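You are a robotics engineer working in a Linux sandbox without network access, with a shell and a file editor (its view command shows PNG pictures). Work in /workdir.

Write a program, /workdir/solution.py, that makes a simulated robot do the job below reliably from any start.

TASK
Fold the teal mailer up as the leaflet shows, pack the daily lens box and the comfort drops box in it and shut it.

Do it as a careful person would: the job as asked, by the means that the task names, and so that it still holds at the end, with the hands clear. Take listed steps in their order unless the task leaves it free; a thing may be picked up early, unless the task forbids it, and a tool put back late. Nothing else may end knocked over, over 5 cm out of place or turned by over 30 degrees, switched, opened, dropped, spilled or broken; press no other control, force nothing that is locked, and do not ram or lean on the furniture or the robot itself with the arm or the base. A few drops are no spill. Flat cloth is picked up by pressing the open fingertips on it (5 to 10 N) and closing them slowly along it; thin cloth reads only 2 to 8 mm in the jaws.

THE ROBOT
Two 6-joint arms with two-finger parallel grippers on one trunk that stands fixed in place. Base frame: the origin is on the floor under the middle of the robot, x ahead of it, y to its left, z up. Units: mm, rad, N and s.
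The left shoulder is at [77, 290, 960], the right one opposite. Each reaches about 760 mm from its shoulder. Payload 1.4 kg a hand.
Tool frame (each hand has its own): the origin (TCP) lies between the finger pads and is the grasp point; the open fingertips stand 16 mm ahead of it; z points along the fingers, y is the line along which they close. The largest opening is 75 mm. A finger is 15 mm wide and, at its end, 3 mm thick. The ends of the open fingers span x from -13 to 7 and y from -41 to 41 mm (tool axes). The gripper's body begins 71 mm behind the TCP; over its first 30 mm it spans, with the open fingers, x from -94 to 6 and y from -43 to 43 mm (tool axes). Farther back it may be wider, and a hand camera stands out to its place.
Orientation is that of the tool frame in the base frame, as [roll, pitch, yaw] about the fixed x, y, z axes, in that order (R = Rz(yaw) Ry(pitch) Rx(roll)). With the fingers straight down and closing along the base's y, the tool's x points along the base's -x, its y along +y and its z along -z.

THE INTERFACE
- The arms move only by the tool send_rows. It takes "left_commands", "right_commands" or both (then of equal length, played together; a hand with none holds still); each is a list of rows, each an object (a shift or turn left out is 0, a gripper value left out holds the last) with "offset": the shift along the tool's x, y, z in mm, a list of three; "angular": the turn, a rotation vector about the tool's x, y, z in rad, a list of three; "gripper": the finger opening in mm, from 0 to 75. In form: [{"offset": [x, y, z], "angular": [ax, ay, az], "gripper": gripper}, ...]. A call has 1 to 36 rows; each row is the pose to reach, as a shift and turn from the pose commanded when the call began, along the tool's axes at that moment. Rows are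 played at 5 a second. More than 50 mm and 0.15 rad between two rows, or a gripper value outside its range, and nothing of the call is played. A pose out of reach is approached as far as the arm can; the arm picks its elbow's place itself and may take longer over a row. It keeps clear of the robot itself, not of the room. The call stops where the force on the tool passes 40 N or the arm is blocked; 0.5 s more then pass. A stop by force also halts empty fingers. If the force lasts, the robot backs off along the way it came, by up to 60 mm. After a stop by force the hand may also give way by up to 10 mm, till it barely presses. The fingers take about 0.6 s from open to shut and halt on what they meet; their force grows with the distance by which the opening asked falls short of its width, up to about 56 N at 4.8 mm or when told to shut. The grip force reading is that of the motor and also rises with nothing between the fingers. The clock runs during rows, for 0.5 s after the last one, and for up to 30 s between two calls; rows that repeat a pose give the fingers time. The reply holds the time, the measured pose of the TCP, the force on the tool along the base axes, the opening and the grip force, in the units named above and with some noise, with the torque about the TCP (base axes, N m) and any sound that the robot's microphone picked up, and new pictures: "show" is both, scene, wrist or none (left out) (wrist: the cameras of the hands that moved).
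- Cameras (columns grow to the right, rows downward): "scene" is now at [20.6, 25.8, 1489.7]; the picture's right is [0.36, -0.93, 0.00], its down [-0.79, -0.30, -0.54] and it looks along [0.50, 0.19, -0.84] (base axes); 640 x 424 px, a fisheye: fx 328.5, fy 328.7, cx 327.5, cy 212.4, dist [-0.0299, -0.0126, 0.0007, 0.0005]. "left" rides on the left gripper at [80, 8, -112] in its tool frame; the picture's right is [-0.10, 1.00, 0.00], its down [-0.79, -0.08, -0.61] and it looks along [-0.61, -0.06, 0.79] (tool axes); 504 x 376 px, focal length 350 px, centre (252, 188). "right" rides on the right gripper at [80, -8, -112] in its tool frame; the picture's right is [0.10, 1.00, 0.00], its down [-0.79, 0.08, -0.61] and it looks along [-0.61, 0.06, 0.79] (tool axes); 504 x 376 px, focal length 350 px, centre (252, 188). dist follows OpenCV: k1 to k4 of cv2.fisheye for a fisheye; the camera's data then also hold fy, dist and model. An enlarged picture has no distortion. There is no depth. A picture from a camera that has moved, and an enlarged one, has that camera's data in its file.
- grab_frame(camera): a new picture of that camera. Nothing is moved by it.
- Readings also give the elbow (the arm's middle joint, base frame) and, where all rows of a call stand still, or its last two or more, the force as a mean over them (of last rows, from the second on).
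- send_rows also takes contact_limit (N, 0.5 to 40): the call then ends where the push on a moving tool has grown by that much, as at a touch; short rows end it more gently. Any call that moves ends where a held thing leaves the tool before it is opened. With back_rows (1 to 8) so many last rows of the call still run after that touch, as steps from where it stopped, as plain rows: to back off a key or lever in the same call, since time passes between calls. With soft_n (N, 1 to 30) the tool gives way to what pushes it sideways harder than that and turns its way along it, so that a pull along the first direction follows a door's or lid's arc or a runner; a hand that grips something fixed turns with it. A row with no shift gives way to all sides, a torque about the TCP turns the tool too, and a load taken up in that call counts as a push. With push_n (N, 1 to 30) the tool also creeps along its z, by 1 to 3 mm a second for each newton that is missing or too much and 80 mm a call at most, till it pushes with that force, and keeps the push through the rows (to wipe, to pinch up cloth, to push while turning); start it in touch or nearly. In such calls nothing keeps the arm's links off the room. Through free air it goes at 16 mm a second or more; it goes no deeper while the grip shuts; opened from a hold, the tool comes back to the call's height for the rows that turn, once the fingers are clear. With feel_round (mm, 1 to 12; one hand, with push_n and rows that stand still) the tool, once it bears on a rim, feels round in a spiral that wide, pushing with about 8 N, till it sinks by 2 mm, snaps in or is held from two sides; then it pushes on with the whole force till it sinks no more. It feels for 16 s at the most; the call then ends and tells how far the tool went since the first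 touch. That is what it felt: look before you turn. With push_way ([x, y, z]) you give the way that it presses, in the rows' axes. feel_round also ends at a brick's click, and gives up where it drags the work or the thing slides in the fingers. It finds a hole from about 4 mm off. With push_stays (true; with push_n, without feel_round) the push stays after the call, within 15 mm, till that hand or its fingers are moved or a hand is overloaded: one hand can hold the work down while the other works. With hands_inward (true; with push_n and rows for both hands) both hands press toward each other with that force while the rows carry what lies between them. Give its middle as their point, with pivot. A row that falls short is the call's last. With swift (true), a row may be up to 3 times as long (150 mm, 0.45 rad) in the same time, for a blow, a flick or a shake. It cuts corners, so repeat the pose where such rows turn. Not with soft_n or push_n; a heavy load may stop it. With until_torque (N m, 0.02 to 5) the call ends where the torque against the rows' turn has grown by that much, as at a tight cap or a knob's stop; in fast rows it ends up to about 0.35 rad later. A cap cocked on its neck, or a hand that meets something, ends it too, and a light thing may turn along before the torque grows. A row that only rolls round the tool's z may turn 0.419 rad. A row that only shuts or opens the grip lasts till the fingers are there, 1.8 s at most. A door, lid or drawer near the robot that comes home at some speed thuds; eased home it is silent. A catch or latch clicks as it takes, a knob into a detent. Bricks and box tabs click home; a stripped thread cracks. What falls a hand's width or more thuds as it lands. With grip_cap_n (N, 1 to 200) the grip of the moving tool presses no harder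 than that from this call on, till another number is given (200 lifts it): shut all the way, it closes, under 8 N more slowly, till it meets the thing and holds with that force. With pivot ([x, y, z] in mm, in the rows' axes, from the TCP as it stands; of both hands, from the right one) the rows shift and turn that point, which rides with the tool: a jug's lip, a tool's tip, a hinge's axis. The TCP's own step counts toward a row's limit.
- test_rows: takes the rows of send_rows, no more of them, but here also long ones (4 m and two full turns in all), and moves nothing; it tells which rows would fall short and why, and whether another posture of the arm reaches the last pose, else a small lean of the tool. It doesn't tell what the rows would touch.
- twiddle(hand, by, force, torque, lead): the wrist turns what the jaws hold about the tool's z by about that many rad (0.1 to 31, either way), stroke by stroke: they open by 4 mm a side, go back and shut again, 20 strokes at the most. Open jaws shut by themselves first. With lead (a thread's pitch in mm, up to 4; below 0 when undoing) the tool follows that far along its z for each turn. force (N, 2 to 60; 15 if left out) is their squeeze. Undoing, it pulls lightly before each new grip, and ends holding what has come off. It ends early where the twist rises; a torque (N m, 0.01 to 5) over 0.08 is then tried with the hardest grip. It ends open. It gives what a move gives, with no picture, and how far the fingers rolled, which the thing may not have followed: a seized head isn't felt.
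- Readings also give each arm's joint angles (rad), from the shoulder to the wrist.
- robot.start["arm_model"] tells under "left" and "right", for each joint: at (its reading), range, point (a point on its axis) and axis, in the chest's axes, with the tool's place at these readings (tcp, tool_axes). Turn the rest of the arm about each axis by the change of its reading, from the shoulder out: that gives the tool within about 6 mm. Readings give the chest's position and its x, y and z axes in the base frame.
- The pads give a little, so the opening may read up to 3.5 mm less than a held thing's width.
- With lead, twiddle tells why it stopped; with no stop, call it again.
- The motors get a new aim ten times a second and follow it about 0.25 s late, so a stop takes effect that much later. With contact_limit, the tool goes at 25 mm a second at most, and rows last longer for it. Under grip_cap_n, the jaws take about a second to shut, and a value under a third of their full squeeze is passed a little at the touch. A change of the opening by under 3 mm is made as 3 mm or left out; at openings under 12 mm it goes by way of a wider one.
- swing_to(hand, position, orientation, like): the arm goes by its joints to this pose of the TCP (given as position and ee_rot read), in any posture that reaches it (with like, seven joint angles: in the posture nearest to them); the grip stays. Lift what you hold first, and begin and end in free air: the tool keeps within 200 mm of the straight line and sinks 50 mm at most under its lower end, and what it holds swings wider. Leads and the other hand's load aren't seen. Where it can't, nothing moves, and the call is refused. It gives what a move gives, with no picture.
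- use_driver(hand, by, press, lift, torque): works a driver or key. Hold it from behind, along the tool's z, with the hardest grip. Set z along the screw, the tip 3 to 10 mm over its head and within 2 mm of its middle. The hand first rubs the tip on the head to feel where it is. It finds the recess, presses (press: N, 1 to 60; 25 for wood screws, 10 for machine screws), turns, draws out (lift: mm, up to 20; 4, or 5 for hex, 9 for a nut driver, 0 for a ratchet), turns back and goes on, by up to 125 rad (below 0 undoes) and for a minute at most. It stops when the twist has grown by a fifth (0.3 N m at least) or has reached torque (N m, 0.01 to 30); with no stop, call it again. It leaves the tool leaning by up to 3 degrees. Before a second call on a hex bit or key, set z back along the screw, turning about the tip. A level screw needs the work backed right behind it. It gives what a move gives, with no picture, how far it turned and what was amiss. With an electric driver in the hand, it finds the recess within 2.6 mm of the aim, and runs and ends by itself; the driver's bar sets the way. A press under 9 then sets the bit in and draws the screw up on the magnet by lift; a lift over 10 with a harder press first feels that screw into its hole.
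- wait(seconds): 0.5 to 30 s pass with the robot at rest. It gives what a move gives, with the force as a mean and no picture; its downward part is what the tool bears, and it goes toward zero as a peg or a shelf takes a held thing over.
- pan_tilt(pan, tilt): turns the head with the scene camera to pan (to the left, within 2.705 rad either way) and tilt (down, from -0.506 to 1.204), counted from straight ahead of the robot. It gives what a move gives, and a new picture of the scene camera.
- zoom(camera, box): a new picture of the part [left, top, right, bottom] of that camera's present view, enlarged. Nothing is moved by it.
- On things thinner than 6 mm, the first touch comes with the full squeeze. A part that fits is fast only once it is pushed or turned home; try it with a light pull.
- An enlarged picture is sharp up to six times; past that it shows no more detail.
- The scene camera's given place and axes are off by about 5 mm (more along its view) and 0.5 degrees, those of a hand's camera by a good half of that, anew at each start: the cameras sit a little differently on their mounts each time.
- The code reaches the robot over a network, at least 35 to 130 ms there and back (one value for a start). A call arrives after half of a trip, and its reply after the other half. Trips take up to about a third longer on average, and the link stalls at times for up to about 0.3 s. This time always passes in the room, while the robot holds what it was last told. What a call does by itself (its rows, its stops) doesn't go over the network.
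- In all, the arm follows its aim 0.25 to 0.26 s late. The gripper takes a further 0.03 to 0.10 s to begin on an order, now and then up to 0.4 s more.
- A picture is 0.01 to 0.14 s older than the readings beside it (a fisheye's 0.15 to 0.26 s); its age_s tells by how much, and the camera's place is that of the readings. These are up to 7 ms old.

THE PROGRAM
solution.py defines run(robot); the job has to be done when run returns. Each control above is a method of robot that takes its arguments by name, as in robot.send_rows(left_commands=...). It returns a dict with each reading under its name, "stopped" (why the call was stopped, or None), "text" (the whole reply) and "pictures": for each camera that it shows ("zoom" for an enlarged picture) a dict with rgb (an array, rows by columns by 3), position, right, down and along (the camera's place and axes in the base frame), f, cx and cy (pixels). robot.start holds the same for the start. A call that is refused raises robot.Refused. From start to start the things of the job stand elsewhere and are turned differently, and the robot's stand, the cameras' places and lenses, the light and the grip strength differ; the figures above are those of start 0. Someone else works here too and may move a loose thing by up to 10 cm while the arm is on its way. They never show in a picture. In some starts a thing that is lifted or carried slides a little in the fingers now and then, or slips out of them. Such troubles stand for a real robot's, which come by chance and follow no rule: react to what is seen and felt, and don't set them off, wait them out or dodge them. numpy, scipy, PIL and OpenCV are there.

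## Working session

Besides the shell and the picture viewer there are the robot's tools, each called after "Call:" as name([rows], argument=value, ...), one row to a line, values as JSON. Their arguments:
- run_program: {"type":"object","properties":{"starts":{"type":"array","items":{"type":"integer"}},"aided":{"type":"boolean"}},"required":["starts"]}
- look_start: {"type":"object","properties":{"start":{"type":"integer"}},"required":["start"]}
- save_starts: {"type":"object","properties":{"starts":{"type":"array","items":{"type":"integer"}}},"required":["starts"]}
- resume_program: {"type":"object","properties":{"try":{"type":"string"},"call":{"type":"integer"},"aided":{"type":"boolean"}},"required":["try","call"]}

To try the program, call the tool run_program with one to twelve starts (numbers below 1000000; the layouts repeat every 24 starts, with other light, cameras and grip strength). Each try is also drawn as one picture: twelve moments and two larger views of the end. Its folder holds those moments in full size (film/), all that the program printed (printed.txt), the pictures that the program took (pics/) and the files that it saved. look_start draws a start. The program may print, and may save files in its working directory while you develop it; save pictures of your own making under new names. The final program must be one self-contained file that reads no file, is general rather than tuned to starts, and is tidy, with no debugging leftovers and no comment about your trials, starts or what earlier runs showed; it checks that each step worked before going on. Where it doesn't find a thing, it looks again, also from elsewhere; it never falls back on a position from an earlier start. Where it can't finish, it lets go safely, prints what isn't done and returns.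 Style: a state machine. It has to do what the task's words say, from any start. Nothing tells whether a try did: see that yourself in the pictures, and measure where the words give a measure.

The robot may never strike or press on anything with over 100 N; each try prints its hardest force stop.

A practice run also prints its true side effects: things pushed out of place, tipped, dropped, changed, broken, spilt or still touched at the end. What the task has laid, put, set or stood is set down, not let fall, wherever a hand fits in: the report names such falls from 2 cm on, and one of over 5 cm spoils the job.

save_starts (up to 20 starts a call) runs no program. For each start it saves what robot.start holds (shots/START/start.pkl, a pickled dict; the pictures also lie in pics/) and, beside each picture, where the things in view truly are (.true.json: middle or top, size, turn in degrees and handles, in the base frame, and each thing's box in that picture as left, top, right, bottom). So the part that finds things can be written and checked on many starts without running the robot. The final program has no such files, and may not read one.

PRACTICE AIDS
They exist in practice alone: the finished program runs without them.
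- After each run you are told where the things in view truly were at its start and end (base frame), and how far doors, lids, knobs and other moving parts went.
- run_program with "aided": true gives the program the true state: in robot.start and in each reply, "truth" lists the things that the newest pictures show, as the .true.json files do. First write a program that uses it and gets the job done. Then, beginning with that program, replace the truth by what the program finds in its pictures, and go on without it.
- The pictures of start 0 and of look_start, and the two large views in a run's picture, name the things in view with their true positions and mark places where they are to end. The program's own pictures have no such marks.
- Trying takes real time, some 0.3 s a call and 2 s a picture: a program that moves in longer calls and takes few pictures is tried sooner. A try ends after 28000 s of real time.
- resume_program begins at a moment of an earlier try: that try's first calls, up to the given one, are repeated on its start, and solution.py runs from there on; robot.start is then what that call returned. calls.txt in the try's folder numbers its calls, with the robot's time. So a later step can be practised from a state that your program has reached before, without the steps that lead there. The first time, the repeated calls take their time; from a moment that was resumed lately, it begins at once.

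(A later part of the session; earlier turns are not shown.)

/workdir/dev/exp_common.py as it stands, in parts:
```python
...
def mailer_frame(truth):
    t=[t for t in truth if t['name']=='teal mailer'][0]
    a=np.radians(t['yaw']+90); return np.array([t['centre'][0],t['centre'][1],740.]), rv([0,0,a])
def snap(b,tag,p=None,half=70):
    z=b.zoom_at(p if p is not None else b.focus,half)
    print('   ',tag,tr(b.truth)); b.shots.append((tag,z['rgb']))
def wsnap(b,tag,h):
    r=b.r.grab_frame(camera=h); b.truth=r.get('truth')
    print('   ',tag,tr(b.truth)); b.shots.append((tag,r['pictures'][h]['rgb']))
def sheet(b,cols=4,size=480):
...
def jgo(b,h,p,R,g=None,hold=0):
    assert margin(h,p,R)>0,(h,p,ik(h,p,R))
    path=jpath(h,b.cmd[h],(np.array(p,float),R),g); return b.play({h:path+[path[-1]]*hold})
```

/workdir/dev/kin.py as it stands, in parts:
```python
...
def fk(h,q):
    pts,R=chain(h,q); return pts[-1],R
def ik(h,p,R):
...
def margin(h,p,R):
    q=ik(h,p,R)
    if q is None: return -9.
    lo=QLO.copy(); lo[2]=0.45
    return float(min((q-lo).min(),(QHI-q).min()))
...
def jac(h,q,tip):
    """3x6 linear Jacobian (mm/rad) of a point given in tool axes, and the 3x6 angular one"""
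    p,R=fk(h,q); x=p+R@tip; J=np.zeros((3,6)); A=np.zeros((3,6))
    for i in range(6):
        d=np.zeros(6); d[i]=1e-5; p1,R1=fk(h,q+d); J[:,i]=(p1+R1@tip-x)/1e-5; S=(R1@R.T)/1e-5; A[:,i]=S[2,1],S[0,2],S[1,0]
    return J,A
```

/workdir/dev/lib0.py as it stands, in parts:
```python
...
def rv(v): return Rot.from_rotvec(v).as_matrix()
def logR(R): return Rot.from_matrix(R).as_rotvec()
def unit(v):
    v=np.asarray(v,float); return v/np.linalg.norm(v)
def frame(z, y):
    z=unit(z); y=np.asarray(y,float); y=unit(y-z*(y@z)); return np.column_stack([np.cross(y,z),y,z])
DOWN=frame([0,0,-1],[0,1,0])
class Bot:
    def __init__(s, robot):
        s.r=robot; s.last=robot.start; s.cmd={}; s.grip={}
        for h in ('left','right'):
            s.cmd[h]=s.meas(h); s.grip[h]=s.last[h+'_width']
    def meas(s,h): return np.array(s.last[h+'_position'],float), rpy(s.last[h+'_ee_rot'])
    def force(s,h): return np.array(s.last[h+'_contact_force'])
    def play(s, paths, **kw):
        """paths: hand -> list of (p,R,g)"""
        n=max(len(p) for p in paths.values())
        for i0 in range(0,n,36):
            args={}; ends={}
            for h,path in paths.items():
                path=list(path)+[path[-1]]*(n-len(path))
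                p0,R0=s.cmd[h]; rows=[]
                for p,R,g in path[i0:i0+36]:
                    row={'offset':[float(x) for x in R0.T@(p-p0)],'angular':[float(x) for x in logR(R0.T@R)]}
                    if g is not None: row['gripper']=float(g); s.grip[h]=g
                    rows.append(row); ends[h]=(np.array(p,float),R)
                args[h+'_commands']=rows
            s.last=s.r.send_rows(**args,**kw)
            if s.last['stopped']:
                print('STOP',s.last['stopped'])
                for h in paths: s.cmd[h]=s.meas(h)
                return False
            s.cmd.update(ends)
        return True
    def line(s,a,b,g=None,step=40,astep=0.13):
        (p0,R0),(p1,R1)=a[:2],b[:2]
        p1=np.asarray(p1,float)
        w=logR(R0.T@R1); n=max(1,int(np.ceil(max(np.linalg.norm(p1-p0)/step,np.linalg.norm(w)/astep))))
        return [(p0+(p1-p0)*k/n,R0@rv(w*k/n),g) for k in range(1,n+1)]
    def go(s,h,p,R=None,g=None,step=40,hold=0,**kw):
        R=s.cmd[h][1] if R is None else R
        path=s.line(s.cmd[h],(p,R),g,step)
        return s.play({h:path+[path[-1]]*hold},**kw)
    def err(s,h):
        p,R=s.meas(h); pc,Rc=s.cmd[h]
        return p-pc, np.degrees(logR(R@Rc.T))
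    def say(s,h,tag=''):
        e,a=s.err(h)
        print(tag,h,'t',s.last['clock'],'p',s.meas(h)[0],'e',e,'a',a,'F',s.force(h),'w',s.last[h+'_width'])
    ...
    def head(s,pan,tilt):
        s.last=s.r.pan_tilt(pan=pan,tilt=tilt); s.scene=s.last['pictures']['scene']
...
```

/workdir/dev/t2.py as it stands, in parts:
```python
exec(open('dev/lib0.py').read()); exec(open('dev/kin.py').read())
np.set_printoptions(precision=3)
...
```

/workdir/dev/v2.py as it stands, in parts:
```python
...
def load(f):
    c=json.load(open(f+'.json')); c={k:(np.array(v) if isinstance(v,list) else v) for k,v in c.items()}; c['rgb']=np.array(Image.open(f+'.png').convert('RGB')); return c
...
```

```bash
cd /workdir; python3 - <<'EOF'
s=open('dev/lib0.py').read()
s=s.replace("""            s.cmd.update(ends)
""","""            s.cmd.update(ends)
            for h in paths: LOG.append((h,s.cmd[h],s.meas(h),np.delete(s.last[h+'_joint angles'],2),s.force(h),np.array(s.last[h+'_moment'])))
""").replace("class Bot:","LOG=[]\nclass Bot:").replace("print('STOP',s.last['stopped'])","print('STOP',s.last['stopped'][:90])")
open('dev/lib0.py','w').write(s)
EOF
cat >> dev/exp_common.py <<'EOF'
KQ=np.array([300.,300,200,17,10,10])
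def pushpose(h,x,R,tip,F):
    p=np.asarray(x,float)-R@tip; q=ik(h,p,R); J,A=jac(h,q,tip)
    return fk(h,q+(J.T@np.asarray(F,float))/1000/KQ)
def chainrows(b,h,poses,g=None,step=40):
    out=[]; a=b.cmd[h]
    for p in poses: out+=b.line(a,p,g,step); a=p
    return out
def run(robot):
    b=Bot(robot); b.shots=[]
    try: work(b)
    finally:
        if b.shots: sheet(b)
        pickle.dump(LOG,open('log.pkl','wb'))
EOF
cat > dev/e3.py <<'EOF'
def work(b):
    o,M=mailer_frame(b.r.start['truth']); W=lambda u,v,z: o+M@np.array([u,v,z]); U,V=M[:,0],M[:,1]
    b.head(-0.1,1.1); b.focus=W(-60,0,10)
    Rl=frame(-V*0.6-UP,U); tipl=np.array([1.5,0,16])
    jgo(b,'left',W(-25,50,30)-Rl@tipl,Rl,0,hold=2)
    b.go('left',W(-25,50,-20)-Rl@tipl,step=4,contact_limit=4)
    xl=b.meas('left')[0]+b.meas('left')[1]@tipl
    b.play({'left':chainrows(b,'left',[pushpose('left',xl,Rl,tipl,-UP*15)]*3)}); b.say('left','hold')
    t=np.radians(20); z=U*np.sin(t)-UP*np.cos(t)
    R=frame(z,-U); s=-1; h='right'
    tip=np.array([1.5,-s*20,16])
    T=lambda: M.T@(b.meas(h)[0]+b.meas(h)[1]@tip-o)
    jgo(b,h,W(-119,-45,20)-R@tip,R,40,hold=2)
    b.go(h,W(-119,-45,-20)-R@tip,step=4,contact_limit=3); print('touch',T(),b.force(h))
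    wsnap(b,'touch',h); x0=T(); 
    for F in ([3,0,-2],[6,0,-2],[9,0,-2]):
        b.play({h:chainrows(b,h,[pushpose(h,W(*x0),R,tip,M@F)]*3)}); print(F,T(),b.force(h))
    wsnap(b,'pushed',h); x1=T(); print(b.err(h))
    for th in (2,5,10,20,35,50,70):
        a=np.radians(th); x=x1+62*np.array([1-np.cos(a),0,np.sin(a)]); F=7*np.array([np.cos(a),0,-np.sin(a)])+1*np.array([np.sin(a),0,np.cos(a)])
        b.play({h:chainrows(b,h,[pushpose(h,W(*x),R,tip,M@F)]*2,step=5)}); print(th,T(),x,b.force(h))
        wsnap(b,'lift%d'%th,h)
    b.go(h,b.meas(h)[0]-U*50+UP*30); wsnap(b,'free',h); snap(b,'free')
EOF
cat > dev/mk.sh <<'EOF'
#!/bin/bash
cd /workdir; cat dev/lib0.py dev/kin.py dev/exp_common.py dev/$1.py > solution.py; python3 -m py_compile solution.py
EOF
chmod +x dev/mk.sh; dev/mk.sh e3
```

```text
(no output)
```

Call:
run_program(starts=[0], aided=true)

```text
start 0: the program ran to its end; ended at 28 s after 28 calls; force stops 0; side effects: order mailer is still touched; picture: runs/008_start0/film.png
truly, at the start (base frame, mm): teal mailer middle [461.0, -58.0, 741.0], turned -86.0 degrees; daily lens box middle [450.0, 282.0, 750.0], turned 140.0 degrees; teal mailer inside top [465.0, -57.0, 743.0], turned -86.0 degrees; comfort drops box middle [468.0, -362.0, 749.0], turned -164.0 degrees; teal mailer left front ear middle [370.0, 45.0, 741.0], turned to -0.0 degrees (shut 90.0, open 0.0); teal mailer left inner wall middle [448.0, 131.0, 741.0], turned to 0.0 degrees (shut 90.0, open 0.0); teal mailer left wall top middle [450.0, 97.0, 741.0], turned to 0.0 degrees (shut 90.0, open 0.0); teal mailer left outer wall middle [453.0, 62.0, 741.0], turned to -0.0 degrees (shut 90.0, open 0.0); teal mailer front wall middle [376.0, -63.0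, 741.0], turned to 0.0 degrees (shut 90.0, open 0.0); teal mailer left back ear middle [537.0, 56.0, 741.0], turned to 0.0 degrees (shut 90.0, open 0.0); mailing box middle [617.0, -518.0, 770.0], turned 155.0 degrees; teal mailer back wall middle [546.0, -52.0, 741.0], turned to -0.0 degrees (shut 90.0, open 0.0); teal mailer right front ear middle [384.0, -172.0, 741.0], turned to -0.0 degrees (shut 90.0, open 0.0); teal mailer left lid wing middle [623.0, 53.0, 741.0], turned to 0.0 degrees (shut 90.0, open 0.0); teal mailer right inner wall middle [473.0, -246.0, 741.0], turned to 0.0 degrees (shut 90.0, open 0.0); teal mailer right outer wall middle [469.0, -177.0, 741.0], turned to -0.0 degrees (shut 90.0, open 0.0)
truly, at the end (base frame, mm): teal mailer middle [461.0, -58.0, 742.0], turned -86.0 degrees; daily lens box middle [450.0, 282.0, 750.0], turned 140.0 degrees; teal mailer inside top [465.0, -58.0, 743.0], turned -86.0 degrees; teal mailer left outer wall middle [453.0, 62.0, 742.0], turned to 0.0 degrees (shut 90.0, open 0.0); teal mailer front wall middle [376.0, -63.0, 742.0], turned to 0.0 degrees (shut 90.0, open 0.0); teal mailer left front ear middle [370.0, 45.0, 742.0], turned to 0.0 degrees (shut 90.0, open 0.0); teal mailer right front ear middle [384.0, -172.0, 742.0], turned to 0.0 degrees (shut 90.0, open 0.0); teal mailer left wall top middle [451.0, 97.0, 742.0], turned to -0.0 degrees (shut 90.0, open 0.0); teal mailer left back ear middle [538.0, 56.0, 742.0], turned to 0.0 degrees (shut 90.0, open 0.0); teal mailer back wall middle [547.0, -52.0, 741.0], turned to -0.0 degrees (shut 90.0, open 0.0); teal mailer left inner wall middle [449.0, 131.0, 742.0], turned to -0.0 degrees (shut 90.0, open 0.0); teal mailer right outer wall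 middle [469.0, -178.0, 742.0], turned to 0.0 degrees (shut 90.0, open 0.0); teal mailer right wall top middle [471.0, -212.0, 742.0], turned to -0.0 degrees (shut 90.0, open 0.0); teal mailer left lid wing middle [624.0, 53.0, 742.0], turned to 0.0 degrees (shut 90.0, open 0.0); teal mailer lid middle [630.0, -47.0, 742.0], turned to 0.0 degrees (shut 90.0, open 0.0); teal mailer right back ear middle [552.0, -161.0, 742.0], turned to 0.0 degrees (shut 90.0, open 0.0)
truly, parts that move: teal mailer left front ear turns from 90 (shut) to 0 (open) degrees: -0 at the start, -0 to -0 on the way, 0 at the end; teal mailer left inner wall turns from 90 (shut) to 0 (open) degrees: 0 at the start, 0 to 0 on the way, -0 at the end; teal mailer left wall top turns from 90 (shut) to 0 (open) degrees: 0 at the start, 0 to 0 on the way, -0 at the end; teal mailer left outer wall turns from 90 (shut) to 0 (open) degrees: -0 at the start, -0 to -0 on the way, 0 at the end; teal mailer front wall turns from 90 (shut) to 0 (open) degrees: 0 at the start, 0 to 0 on the way, 0 at the end; teal mailer left back ear turns from 90 (shut) to 0 (open) degrees: 0 at the start, 0 to 0 on the way, 0 at the end; teal mailer back wall turns from 90 (shut) to 0 (open) degrees: -0 at the start, -0 to -0 on the way, -0 at the end; teal mailer right front ear turns from 90 (shut) to 0 (open) degrees: -0 at the start, -0 to -0 on the way, 0 at the end
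STOP stopped in row 9 (left hand): the force on the tool changed by as much as was asked; the c
hold left t 8.8 p [431.5   2.4 756.5] e [ 14.  -18.8  15.3] a [-5.3 -2.7 -0.5] F [-4.   2.8 21.9] w 0.0
STOP stopped in row 7 (right hand): the force on the tool changed by as much as was asked; the 
touch [-121.9  -45.     3. ] [-0.8  3.   3.8]
    touch M[461.0, -58.0, 741.0] y-86.0 t0
[3, 0, -2] [-121.4  -45.     3.3] [-1.2  2.6  2.9]
[6, 0, -2] [-103.4  -40.     8.8] [ 0.4  0.2 -0.1]
[9, 0, -2] [-92.8 -39.3  13.1] [-0.5 -0.3 -0.2]
    pushed M[461.0, -58.0, 741.0] y-86.0 t0
(array([-3. , -0.9, -3.1]), array([ 0.2,  1.2, -0.2]))
2 [-79.8 -42.6  22.9] [-92.8 -39.3  15.3] [-9.9 -3.9 -0.2]
    lift2 M[461.0, -58.0, 742.0] y-86.0 t0
5 [-79.7 -43.   23.6] [-92.6 -39.3  18.5] [-7.2 -2.7 -2.6]
    lift5 M[461.0, -58.0, 742.0] y-86.0 t0
10 [-79.8 -43.1  23.7] [-91.9 -39.3  23.9] [-7.  -1.8 -2.6]
    lift10 M[461.0, -58.0, 742.0] y-86.0 t0
20 [-79.8 -43.1  23.7] [-89.1 -39.3  34.4] [-6.6 -1.5 -2. ]
    lift20 M[461.0, -58.0, 742.0] y-86.0 t0
35 [-79.8 -43.1  23.8] [-81.6 -39.3  48.7] [-6.3 -1.9 -2.7]
    lift35 M[461.0, -58.0, 742.0] y-86.0 t0
50 [-79.8 -43.1  23.8] [-70.7 -39.3  60.6] [-5.9 -2.6 -2.8]
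    lift50 M[461.0, -58.0, 742.0] y-86.0 t0
70 [-79.8 -43.2  23.8] [-52.  -39.3  71.4] [-5.9 -1.9 -2.3]
    lift70 M[461.0, -58.0, 742.0] y-86.0 t0
    free M[461.0, -58.0, 742.0] y-86.0 t0
    free M[461.0, -58.0, 742.0] y-86.0 t0
```

View /workdir/runs/008_start0/sheet.png

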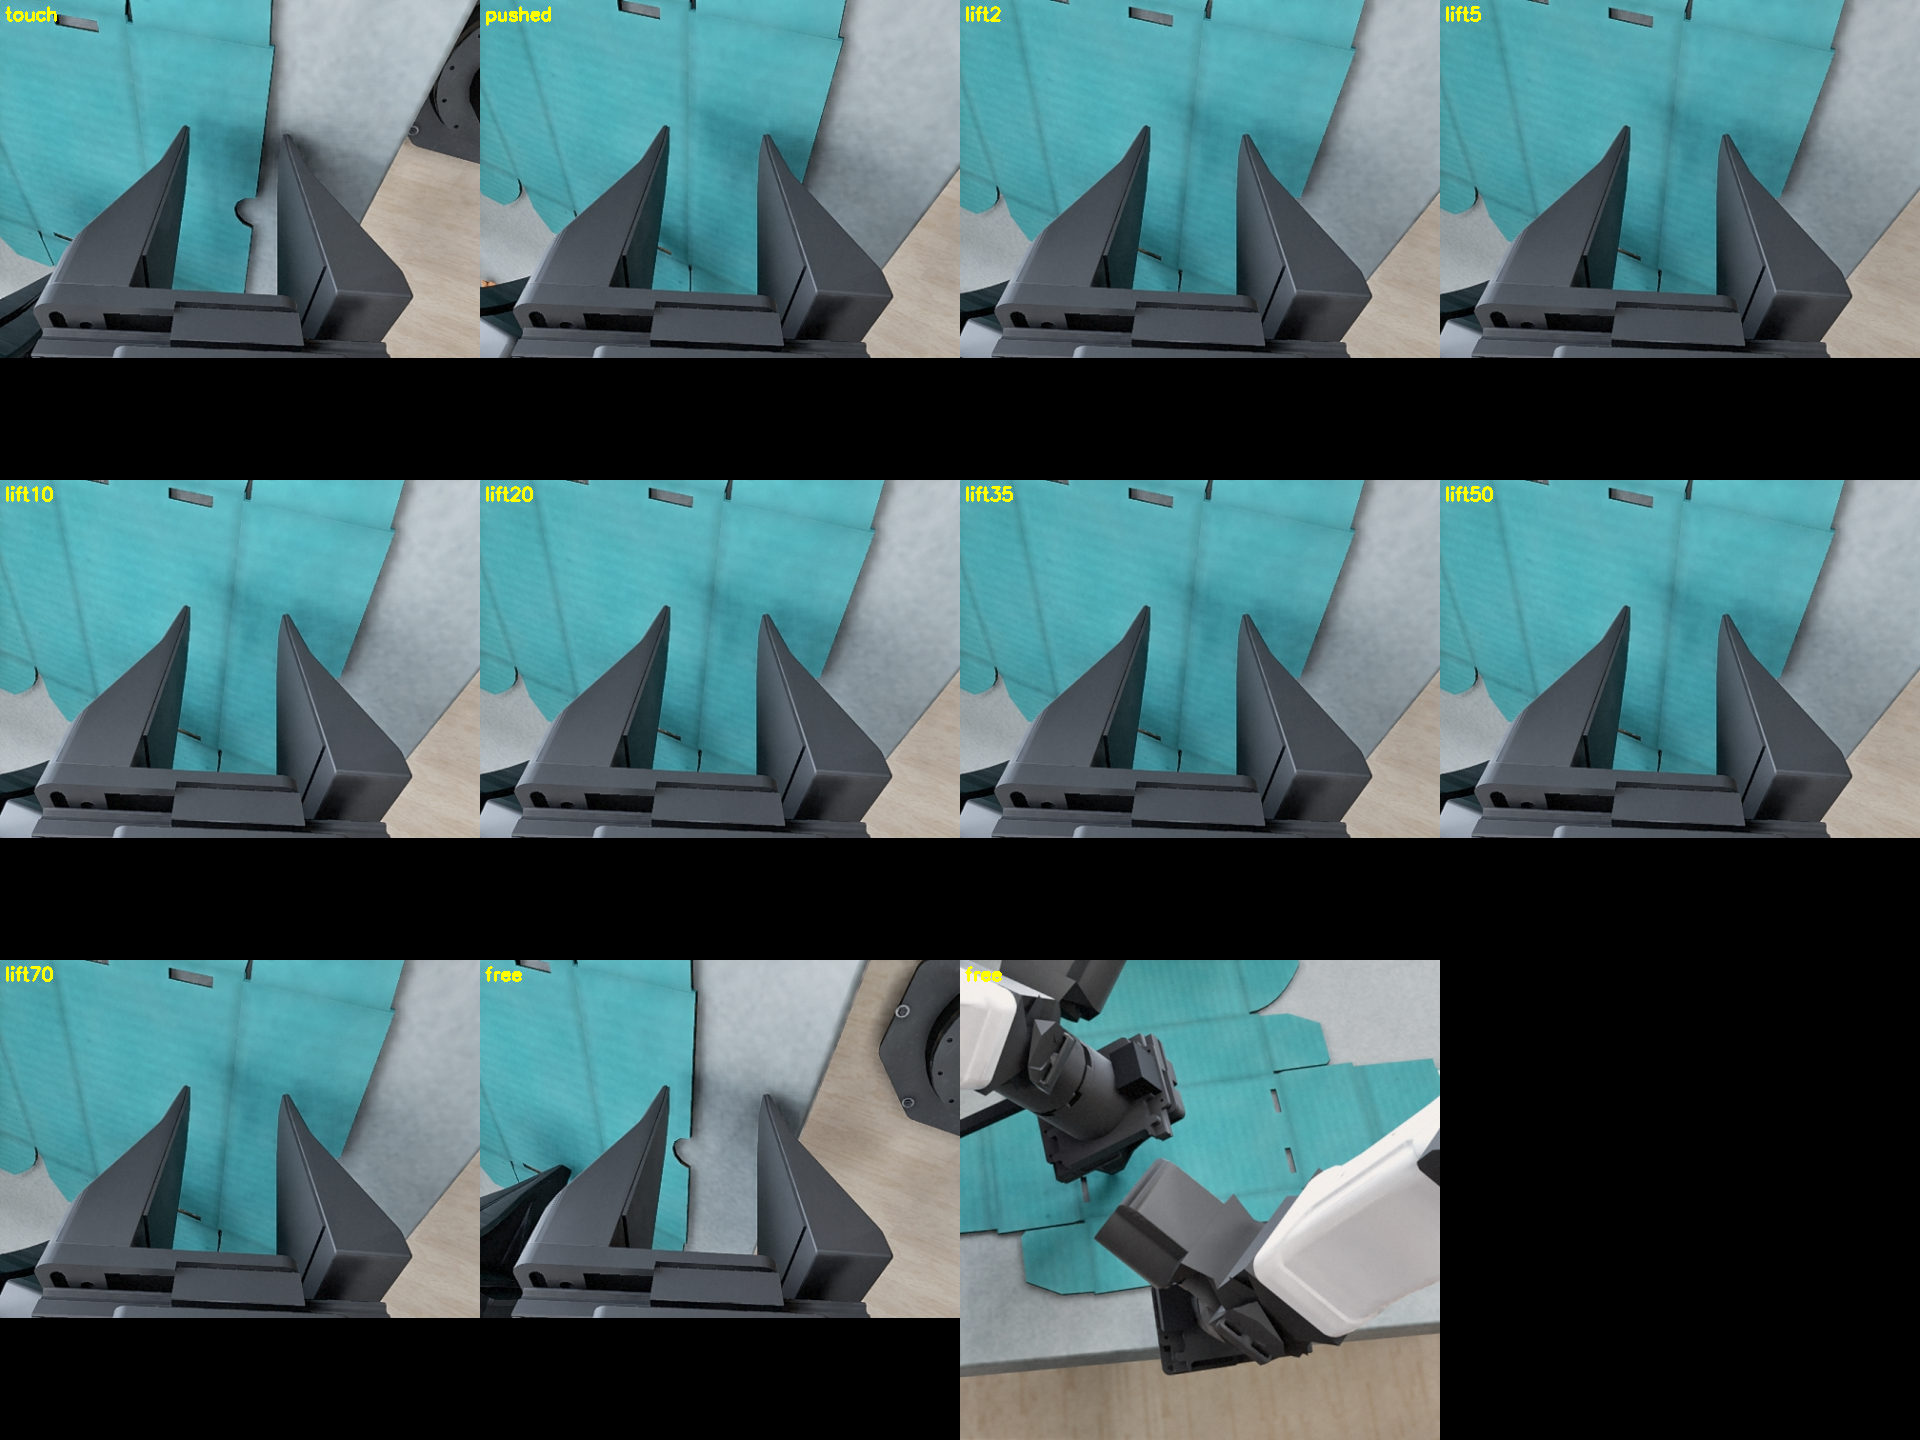

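```bash
cd /workdir; cat > dev/t3.py <<'EOF'
exec(open('dev/lib0.py').read()); exec(open('dev/kin.py').read())
import sys
np.set_printoptions(precision=3)
for h,c,m,q,F,Mo in pickle.load(open(sys.argv[1],'rb')):
    qc=ik(h,*c); J,A=jac(h,q,np.zeros(3)); tau=J.T@F/1000+A.T@Mo
    print(h[0],np.round((q-qc)*1000).astype(int),np.round(tau,2))
EOF
python3 dev/t3.py runs/008_start0/log.pkl
```

```text
l [ -1   1 -10  18  11  10] [-0.14 -0.85 -0.65 -0.2  -0.02  0.02]
l [ -2 -20  -9 -62 -48   4] [ 0.09 -8.99 -3.85 -0.07 -0.73  0.2 ]
r [  1  -2  -1   9 -11  12] [-0.21 -0.13 -0.05  0.04  0.06  0.01]
r [ -2   1  -1  37 -21  12] [ 0.95 -0.99 -0.82 -0.17 -0.35  0.05]
r [ -3   2  -2   9 -20   4] [-0.03  0.   -0.11 -0.04 -0.07  0.01]
r [ -4   4  -2  13 -16   7] [ 0.01  0.2   0.3   0.16 -0.09  0.04]
r [  3  -2  10  58 -19  -6] [ 1.11  1.42  3.64  1.83 -0.18 -0.  ]
r [  1   4   7  56 -22 -11] [ 0.91  1.82  3.08  1.35 -0.32 -0.01]
r [  3  16  14  36 -18 -11] [ 1.18  1.73  2.82  1.21 -0.37 -0.04]
r [ 7 36 32 -7 -7 -9] [ 1.19  1.48  2.54  1.13 -0.3  -0.08]
r [ 20  51  72 -76  13  -2] [ 1.01  1.72  2.69  1.15 -0.33 -0.08]
r [  35   49  126 -144   38    8] [ 0.7   1.78  2.78  1.19 -0.18 -0.1 ]
r [  63   20  212 -230   73   25] [ 0.94  1.55  2.51  1.1  -0.24 -0.13]
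r [  76  103  160 -288   87   37] [-0.03  0.08 -0.66 -0.4  -0.09 -0.09]
```

```bash
cd /workdir; python3 -c "
import pickle, numpy as np, cv2
from PIL import Image
ims=[pickle.load(open(f'shots/{s}/start.pkl','rb'))['pictures']['scene']['rgb'] for s in range(12)]
ims=[cv2.resize(i,None,fx=0.75,fy=0.75,interpolation=cv2.INTER_AREA) for i in ims]
Image.fromarray(np.vstack([np.hstack(ims[i:i+4]) for i in range(0,12,4)])).save('pics/g.png')
"
```

```text
(no output)
```

View /workdir/pics/g.png

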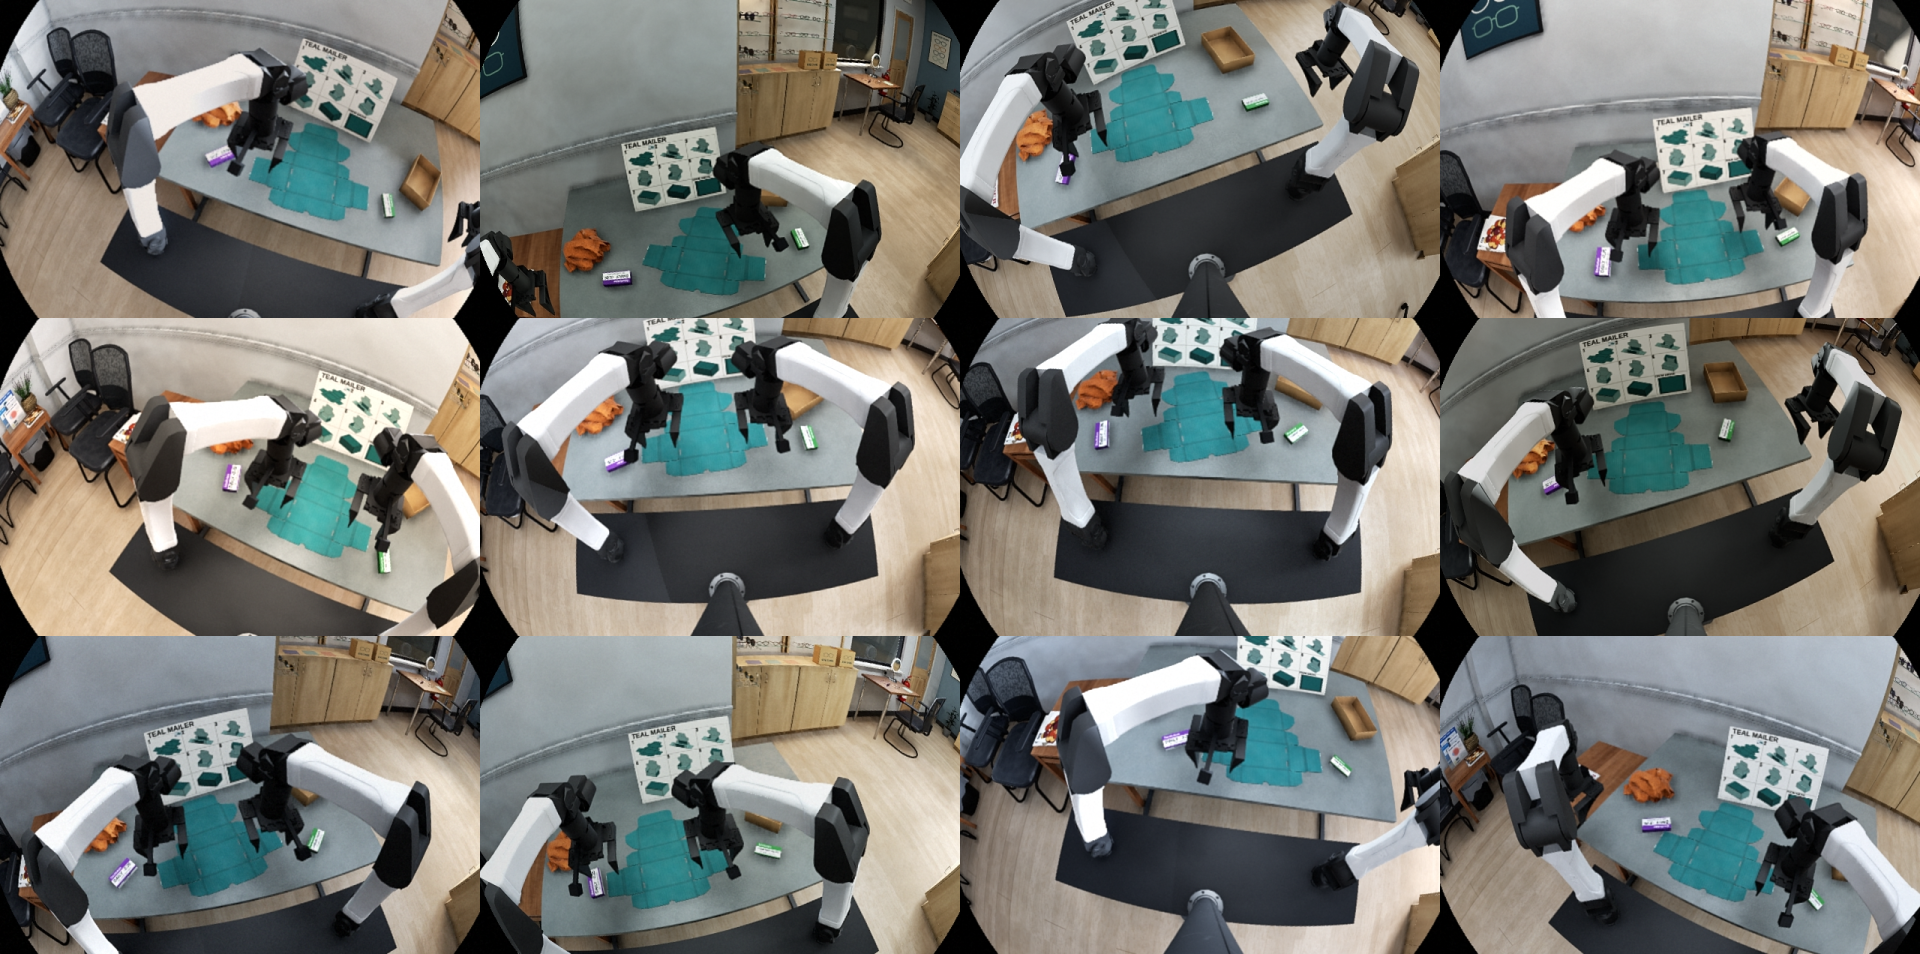

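```bash
cd /workdir; python3 - <<'EOF'
s=open('dev/lib0.py').read()
old=s[s.index("            if s.last['stopped']:"):s.index("            s.cmd.update(ends)")]
new='''            extra=[l for l in s.last['text'].split('\\n') if not l.startswith(('clock','left','right','chest','head'))]
            if extra and 'changed by as much' not in extra[0]: print('NOTE',' | '.join(extra)[:400])
            if s.last['stopped']:
                for h,path in paths.items():
                    pm,Rm=s.meas(h)
                    if "row's line" in s.last['stopped']:
                        pts=[s.cmd[h]]+[x[:2] for x in path[i0:i0+36]]; best=None
                        for a,c in zip(pts,pts[1:]):
                            d=c[0]-a[0]; t=np.clip((pm-a[0])@d/max(d@d,1e-9),0,1); x=a[0]+t*d
                            if best is None or np.linalg.norm(x-pm)<best[0]: best=(np.linalg.norm(x-pm),x,a[1]@rv(t*logR(a[1].T@c[1])))
                        s.cmd[h]=best[1:]
                    else: s.cmd[h]=(pm,Rm)
                return False
'''
s=s.replace(old,new)
open('dev/lib0.py','w').write(s)
EOF
cat > dev/e4.py <<'EOF'
def work(b):
    o,M=mailer_frame(b.r.start['truth']); W=lambda u,v,z: o+M@np.array([u,v,z]); U,V=M[:,0],M[:,1]
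    out=[]; rng=np.random.default_rng(1)
    def rec(h,tag):
        r=b.r.grab_frame(camera=h)
        out.append(dict(h=h,tag=tag,pic=r['pictures'][h],cmd=b.cmd[h],meas=b.meas(h),q=np.delete(b.last[h+'_joint angles'],2),F=b.force(h),M=np.array(b.last[h+'_moment']),w=b.last[h+'_width'],o=o,Mf=M))
    jgo(b,'left',[300,420,980],DOWN)
    for h,sg in (('right',-1),('left',1)):
        n=0
        while n<(22 if h=='right' else 8):
            z=unit([rng.uniform(-0.5,0.8),rng.uniform(-0.3,1.0)*-sg,-1]); a=rng.uniform(-np.pi,np.pi)
            R=frame(z,[np.cos(a),np.sin(a),0]); p=W(rng.uniform(-90,60),sg*rng.uniform(0,130),rng.uniform(70,130))
            if margin(h,p,R)<0.15: continue
            n+=1; jgo(b,h,p,R,75,hold=2); rec(h,'free')
        if h=='right':
            tip=np.array([1.5,0,16])
            for z,y,x in [(-UP+0.3*V,V,W(-90,-100,0)),(-UP+0.6*U,-U,W(-90,-100,0))]:
                R=frame(z,y)
                jgo(b,h,x+UP*60-R@tip,R,0,hold=2); b.go(h,x+UP*15-R@tip,hold=2); rec(h,'free')
                b.go(h,x-UP*20-R@tip,step=4,contact_limit=3); x=b.meas(h)[0]+b.meas(h)[1]@tip; rec(h,'touch')
                for F in ([0,0,-8],[0,0,-16],[5,0,-16],[-5,0,-16],[0,5,-16],[0,-5,-16],[0,0,-8]):
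                    b.play({h:chainrows(b,h,[pushpose(h,x,R,tip,M@F)]*4)}); rec(h,'press'); print(F,M.T@b.force(h))
                b.go(h,x+UP*60-R@tip,R)
        jgo(b,h,[300,sg*420,980],DOWN)
    pickle.dump(out,open('cal.pkl','wb'))
EOF
dev/mk.sh e4
```

```text
(no output)
```

Call:
run_program(starts=[0], aided=true)

```text
start 0: the program ran to its end; ended at 170 s after 103 calls; force stops 0; side effects: none; picture: runs/009_start0/film.png
truly, at the start (base frame, mm): teal mailer middle [461.0, -58.0, 741.0], turned -86.0 degrees; daily lens box middle [450.0, 282.0, 750.0], turned 140.0 degrees; teal mailer inside top [465.0, -57.0, 743.0], turned -86.0 degrees; comfort drops box middle [468.0, -362.0, 749.0], turned -164.0 degrees; teal mailer left front ear middle [370.0, 45.0, 741.0], turned to -0.0 degrees (shut 90.0, open 0.0); teal mailer left inner wall middle [448.0, 131.0, 741.0], turned to 0.0 degrees (shut 90.0, open 0.0); teal mailer left wall top middle [450.0, 97.0, 741.0], turned to 0.0 degrees (shut 90.0, open 0.0); teal mailer left outer wall middle [453.0, 62.0, 741.0], turned to -0.0 degrees (shut 90.0, open 0.0); teal mailer front wall middle [376.0, -63.0, 741.0], turned to 0.0 degrees (shut 90.0, open 0.0); teal mailer left back ear middle [537.0, 56.0, 741.0], turned to 0.0 degrees (shut 90.0, open 0.0); mailing box middle [617.0, -518.0, 770.0], turned 155.0 degrees; teal mailer back wall middle [546.0, -52.0, 741.0], turned to -0.0 degrees (shut 90.0, open 0.0); teal mailer right front ear middle [384.0, -172.0, 741.0], turned to -0.0 degrees (shut 90.0, open 0.0); teal mailer left lid wing middle [623.0, 53.0, 741.0], turned to 0.0 degrees (shut 90.0, open 0.0); teal mailer right inner wall middle [473.0, -246.0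, 741.0], turned to 0.0 degrees (shut 90.0, open 0.0); teal mailer right outer wall middle [469.0, -177.0, 741.0], turned to -0.0 degrees (shut 90.0, open 0.0)
truly, at the end (base frame, mm): teal mailer middle [461.0, -57.0, 742.0], turned -86.0 degrees; daily lens box middle [450.0, 282.0, 750.0], turned 140.0 degrees; teal mailer inside top [465.0, -56.0, 743.0], turned -86.0 degrees; comfort drops box middle [468.0, -362.0, 749.0], turned -164.0 degrees; teal mailer right inner wall middle [472.0, -245.0, 742.0], turned to -0.0 degrees (shut 90.0, open 0.0); teal mailer right front ear middle [384.0, -170.0, 742.0], turned to 0.0 degrees (shut 90.0, open 0.0); teal mailer right wall top middle [470.0, -211.0, 742.0], turned to -0.0 degrees (shut 90.0, open 0.0); teal mailer right outer wall middle [468.0, -176.0, 742.0], turned to 0.0 degrees (shut 90.0, open 0.0); mailing box middle [617.0, -518.0, 770.0], turned 155.0 degrees; teal mailer left inner wall middle [449.0, 132.0, 742.0], turned to -0.0 degrees (shut 90.0, open 0.0); orange t-shirt middle [652.0, 387.0, 768.0], its own corners (two of the hem, then the upper outer ends) [[589.0, 405.0, 742.0], [618.0, 318.0, 742.0], [648.0, 291.0, 741.0], [608.0, 469.0, 741.0]], the middle of its top edge [752.0, 366.0, 742.0], 20% lying open; teal mailer left wall top middle [451.0, 98.0, 742.0], turned to -0.0 degrees (shut 90.0, open 0.0); teal mailer right back ear middle [551.0, -160.0, 742.0], turned to 0.0 degrees (shut 90.0, open 0.0); teal mailer front wall middle [376.0, -62.0, 742.0], turned to 0.0 degrees (shut 90.0, open 0.0)
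truly, parts that move: teal mailer left front ear turns from 90 (shut) to 0 (open) degrees: -0 at the start, -0 to -0 on the way, 0 at the end; teal mailer left inner wall turns from 90 (shut) to 0 (open) degrees: 0 at the start, 0 to 0 on the way, -0 at the end; teal mailer left wall top turns from 90 (shut) to 0 (open) degrees: 0 at the start, 0 to 0 on the way, -0 at the end; teal mailer left outer wall turns from 90 (shut) to 0 (open) degrees: -0 at the start, -0 to -0 on the way, 0 at the end; teal mailer front wall turns from 90 (shut) to 0 (open) degrees: 0 at the start, 0 to 0 on the way, 0 at the end; teal mailer left back ear turns from 90 (shut) to 0 (open) degrees: 0 at the start, 0 to 0 on the way, 0 at the end; teal mailer back wall turns from 90 (shut) to 0 (open) degrees: -0 at the start, -0 to -0 on the way, -0 at the end; teal mailer right front ear turns from 90 (shut) to 0 (open) degrees: -0 at the start, -0 to -0 on the way, 0 at the end
[0, 0, -8] [ 0.4 -1.5  9.4]
[0, 0, -16] [ 2.3 -0.2 18.7]
[5, 0, -16] [-7.6  1.5 15.5]
[-5, 0, -16] [ 5.5 -0.3 15.5]
[0, 5, -16] [-2.7 -2.9 13.5]
[0, -5, -16] [ 2.4  4.2 18.1]
[0, 0, -8] [ 2.5  0.  11.5]
[0, 0, -8] [1.1 0.4 3.5]
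[0, 0, -16] [-3.1 -0.9 21.1]
[5, 0, -16] [-4.   1.8 15.5]
[-5, 0, -16] [ 3.8 -2.1 14.5]
[0, 5, -16] [ 2.8 -2.2 10.6]
[0, -5, -16] [ 2.2  3.  10.2]
[0, 0, -8] [1.6 0.1 1.5]
```

```bash
cd /workdir; python3 dev/t3.py runs/009_start0/log.pkl
```

```text
l [ 0  8  0  2  3 23] [-0.11 -0.28 -1.12 -0.73  0.11 -0.04]
r [  1   5   2   5   8 -11] [-0.32 -0.06 -0.7  -0.36  0.2   0.03]
r [ -2  -9  12 -14  -8  10] [ 0.1   0.88  1.77  1.34 -0.08 -0.17]
r [  2  10 -10   0  13  -8] [-0.38  0.03 -0.62 -0.6   0.16  0.07]
r [ 1  7 -6 17 -8  7] [ 0.2   0.89  0.63  0.11 -0.16  0.08]
r [  0   4  -6  15   8 -13] [ 0.16 -0.04 -0.8  -0.47  0.03  0.07]
r [ 4  0 -4  7 15 14] [ 0.29 -0.23  0.67  0.46 -0.32  0.07]
r [  0  -7   1  -2 -11   7] [-0.16  0.28  1.18  0.78  0.01  0.01]
r [ 1  1 -4 17 12 11] [ 0.11  0.05 -1.12 -0.68  0.04  0.04]
r [  0   0  -2  -8   9 -11] [ 0.89  0.23  1.23  0.74 -0.33 -0.04]
r [-1  0 -2 15 -6  6] [-0.58  0.05 -1.12 -0.7   0.28 -0.02]
r [ -1  -4  -1  -6 -11   9] [-0.2  -0.27  0.21  0.19  0.09  0.09]
r [  0   4   1  -5  11 -13] [-0.03  0.61  0.17 -0.04  0.24  0.01]
r [ 1 -7  6 -7 14 11] [ 0.65  0.16  1.13  0.89 -0.02  0.02]
r [ -1   5  -3   8 -11  11] [-0.61 -0.15 -1.18 -0.94  0.18 -0.1 ]
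r [ -4   3   1   6 -12 -12] [ 0.25 -0.01 -1.05 -0.68 -0.19 -0.02]
r [  3  -2   0 -10  15  15] [ 0.36  0.04  1.05  0.85 -0.11  0.16]
r [  0   7  -5  11  -9 -12] [ 0.08 -0.28 -0.99 -0.43  0.    0.12]
r [ 1 -5 -6  5 10  6] [ 0.32  0.03  0.8   0.42 -0.23  0.  ]
r [ -1   0  -1 -10 -10  10] [-0.49 -0.21  0.53  0.37  0.23  0.15]
r [ 0  7 -9 18  8 -5] [-0.15  0.6  -0.08  0.07  0.01 -0.02]
r [ 2 -6  1 -5 11 -7] [ 0.17 -0.4   0.11  0.2  -0.03 -0.01]
r [ 1  2 -1 11 -9  8] [ 0.06  0.39 -0.53 -0.36 -0.1  -0.02]
r [ -2  -5   6  -9   9 -13] [ 0.09 -0.06  0.76  0.65  0.02 -0.02]
r [  0 -10   6   7   7  -8] [ 0.05 -0.33  0.15  0.32 -0.04 -0.01]
r [ -1  -3  -8  17 -42   2] [-0.52 -3.09 -1.52  0.23 -0.3   0.02]
r [ -4 -13  -9  26 -88  12] [-0.27 -6.43 -3.72  0.09 -0.97  0.2 ]
r [  -6   -6   -4   98 -101   12] [ 1.32 -3.46  0.64  2.22 -1.42  0.25]
r [ -2 -20  -6 -44 -74  12] [-0.66 -6.08 -4.56 -0.81 -0.72  0.13]
r [ -6  -9 -13  44 -12  -9] [-0.69 -3.77 -0.84  1.09 -0.35  0.05]
r [   2  -14  -11   14 -161   35] [ 1.18 -6.4  -3.96 -0.11 -1.79  0.37]
r [ -1  -6  -3  11 -35   7] [-0.2  -4.14 -2.7  -0.16 -0.56  0.1 ]
r [  1   8  -4 -25  12  -4] [-0.19  0.53  0.37 -0.04  0.22 -0.08]
r [  0  10  -3  12 -10  14] [ 0.52  0.2  -0.31 -0.22 -0.41  0.05]
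r [ 0 -4 -8 21 -6 11] [-0.09 -0.38 -0.24 -0.06  0.09 -0.03]
r [  4  -5  -2 -49  59 -12] [-0.03 -1.39 -1.24 -0.6   0.38 -0.12]
r [  2 -10  -7 -91 119 -31] [ 0.05 -5.86 -2.59 -1.05  1.62 -0.37]
r [  2  -9   1 -40  90 -13] [ 0.91 -4.25 -1.84 -0.71  0.82 -0.15]
r [   2  -16   -9 -138  139  -52] [-1.07 -4.92 -3.62 -1.66  1.73 -0.5 ]
r [  0 -17  -2 -50 176 -33] [-1.13 -3.47 -2.44 -1.06  1.54 -0.37]
r [   2  -21   -9 -117   26  -33] [ 0.74 -3.91 -3.51 -1.63  0.44 -0.36]
r [  2 -14  -2 -40  40 -14] [-0.17 -0.81 -0.96 -0.48  0.24 -0.09]
r [ -5  -1   6 -36 -17   2] [ 0.01  0.31  0.15  0.02 -0.15  0.06]
r [  6   4   0 -22  12 -14] [-0.02  0.32  0.09 -0.28  0.06 -0.06]
l [  4   9 -16  18  13  12] [-0.07 -0.25  1.09  0.69  0.01  0.16]
l [ -2  -7  17 -16   9  -9] [-0.2   0.14  0.68  0.72  0.14  0.03]
l [ -4  11   1   5  -8 -12] [-0.08  0.36 -0.66 -0.45  0.03 -0.  ]
l [-1  4 -2 -4  5 12] [-0.29  0.07  0.57  0.5   0.15  0.15]
l [  2   2  11 -15  11  -6] [-0.53 -0.71 -1.18 -0.79  0.08  0.13]
l [ -2  16 -18  10 -13  -3] [ 0.06 -0.73 -1.45 -1.45 -0.06  0.18]
l [-2 13 -1 -3  8  7] [-0.02  0.57  0.4   0.1   0.09  0.06]
l [ -7  10   3  -1 -14 -13] [ 0.11 -0.07 -1.07 -0.9  -0.09  0.1 ]
l [ 0  3 -5 -8 19 25] [-0.02 -0.44 -1.01 -0.55  0.06  0.01]
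```

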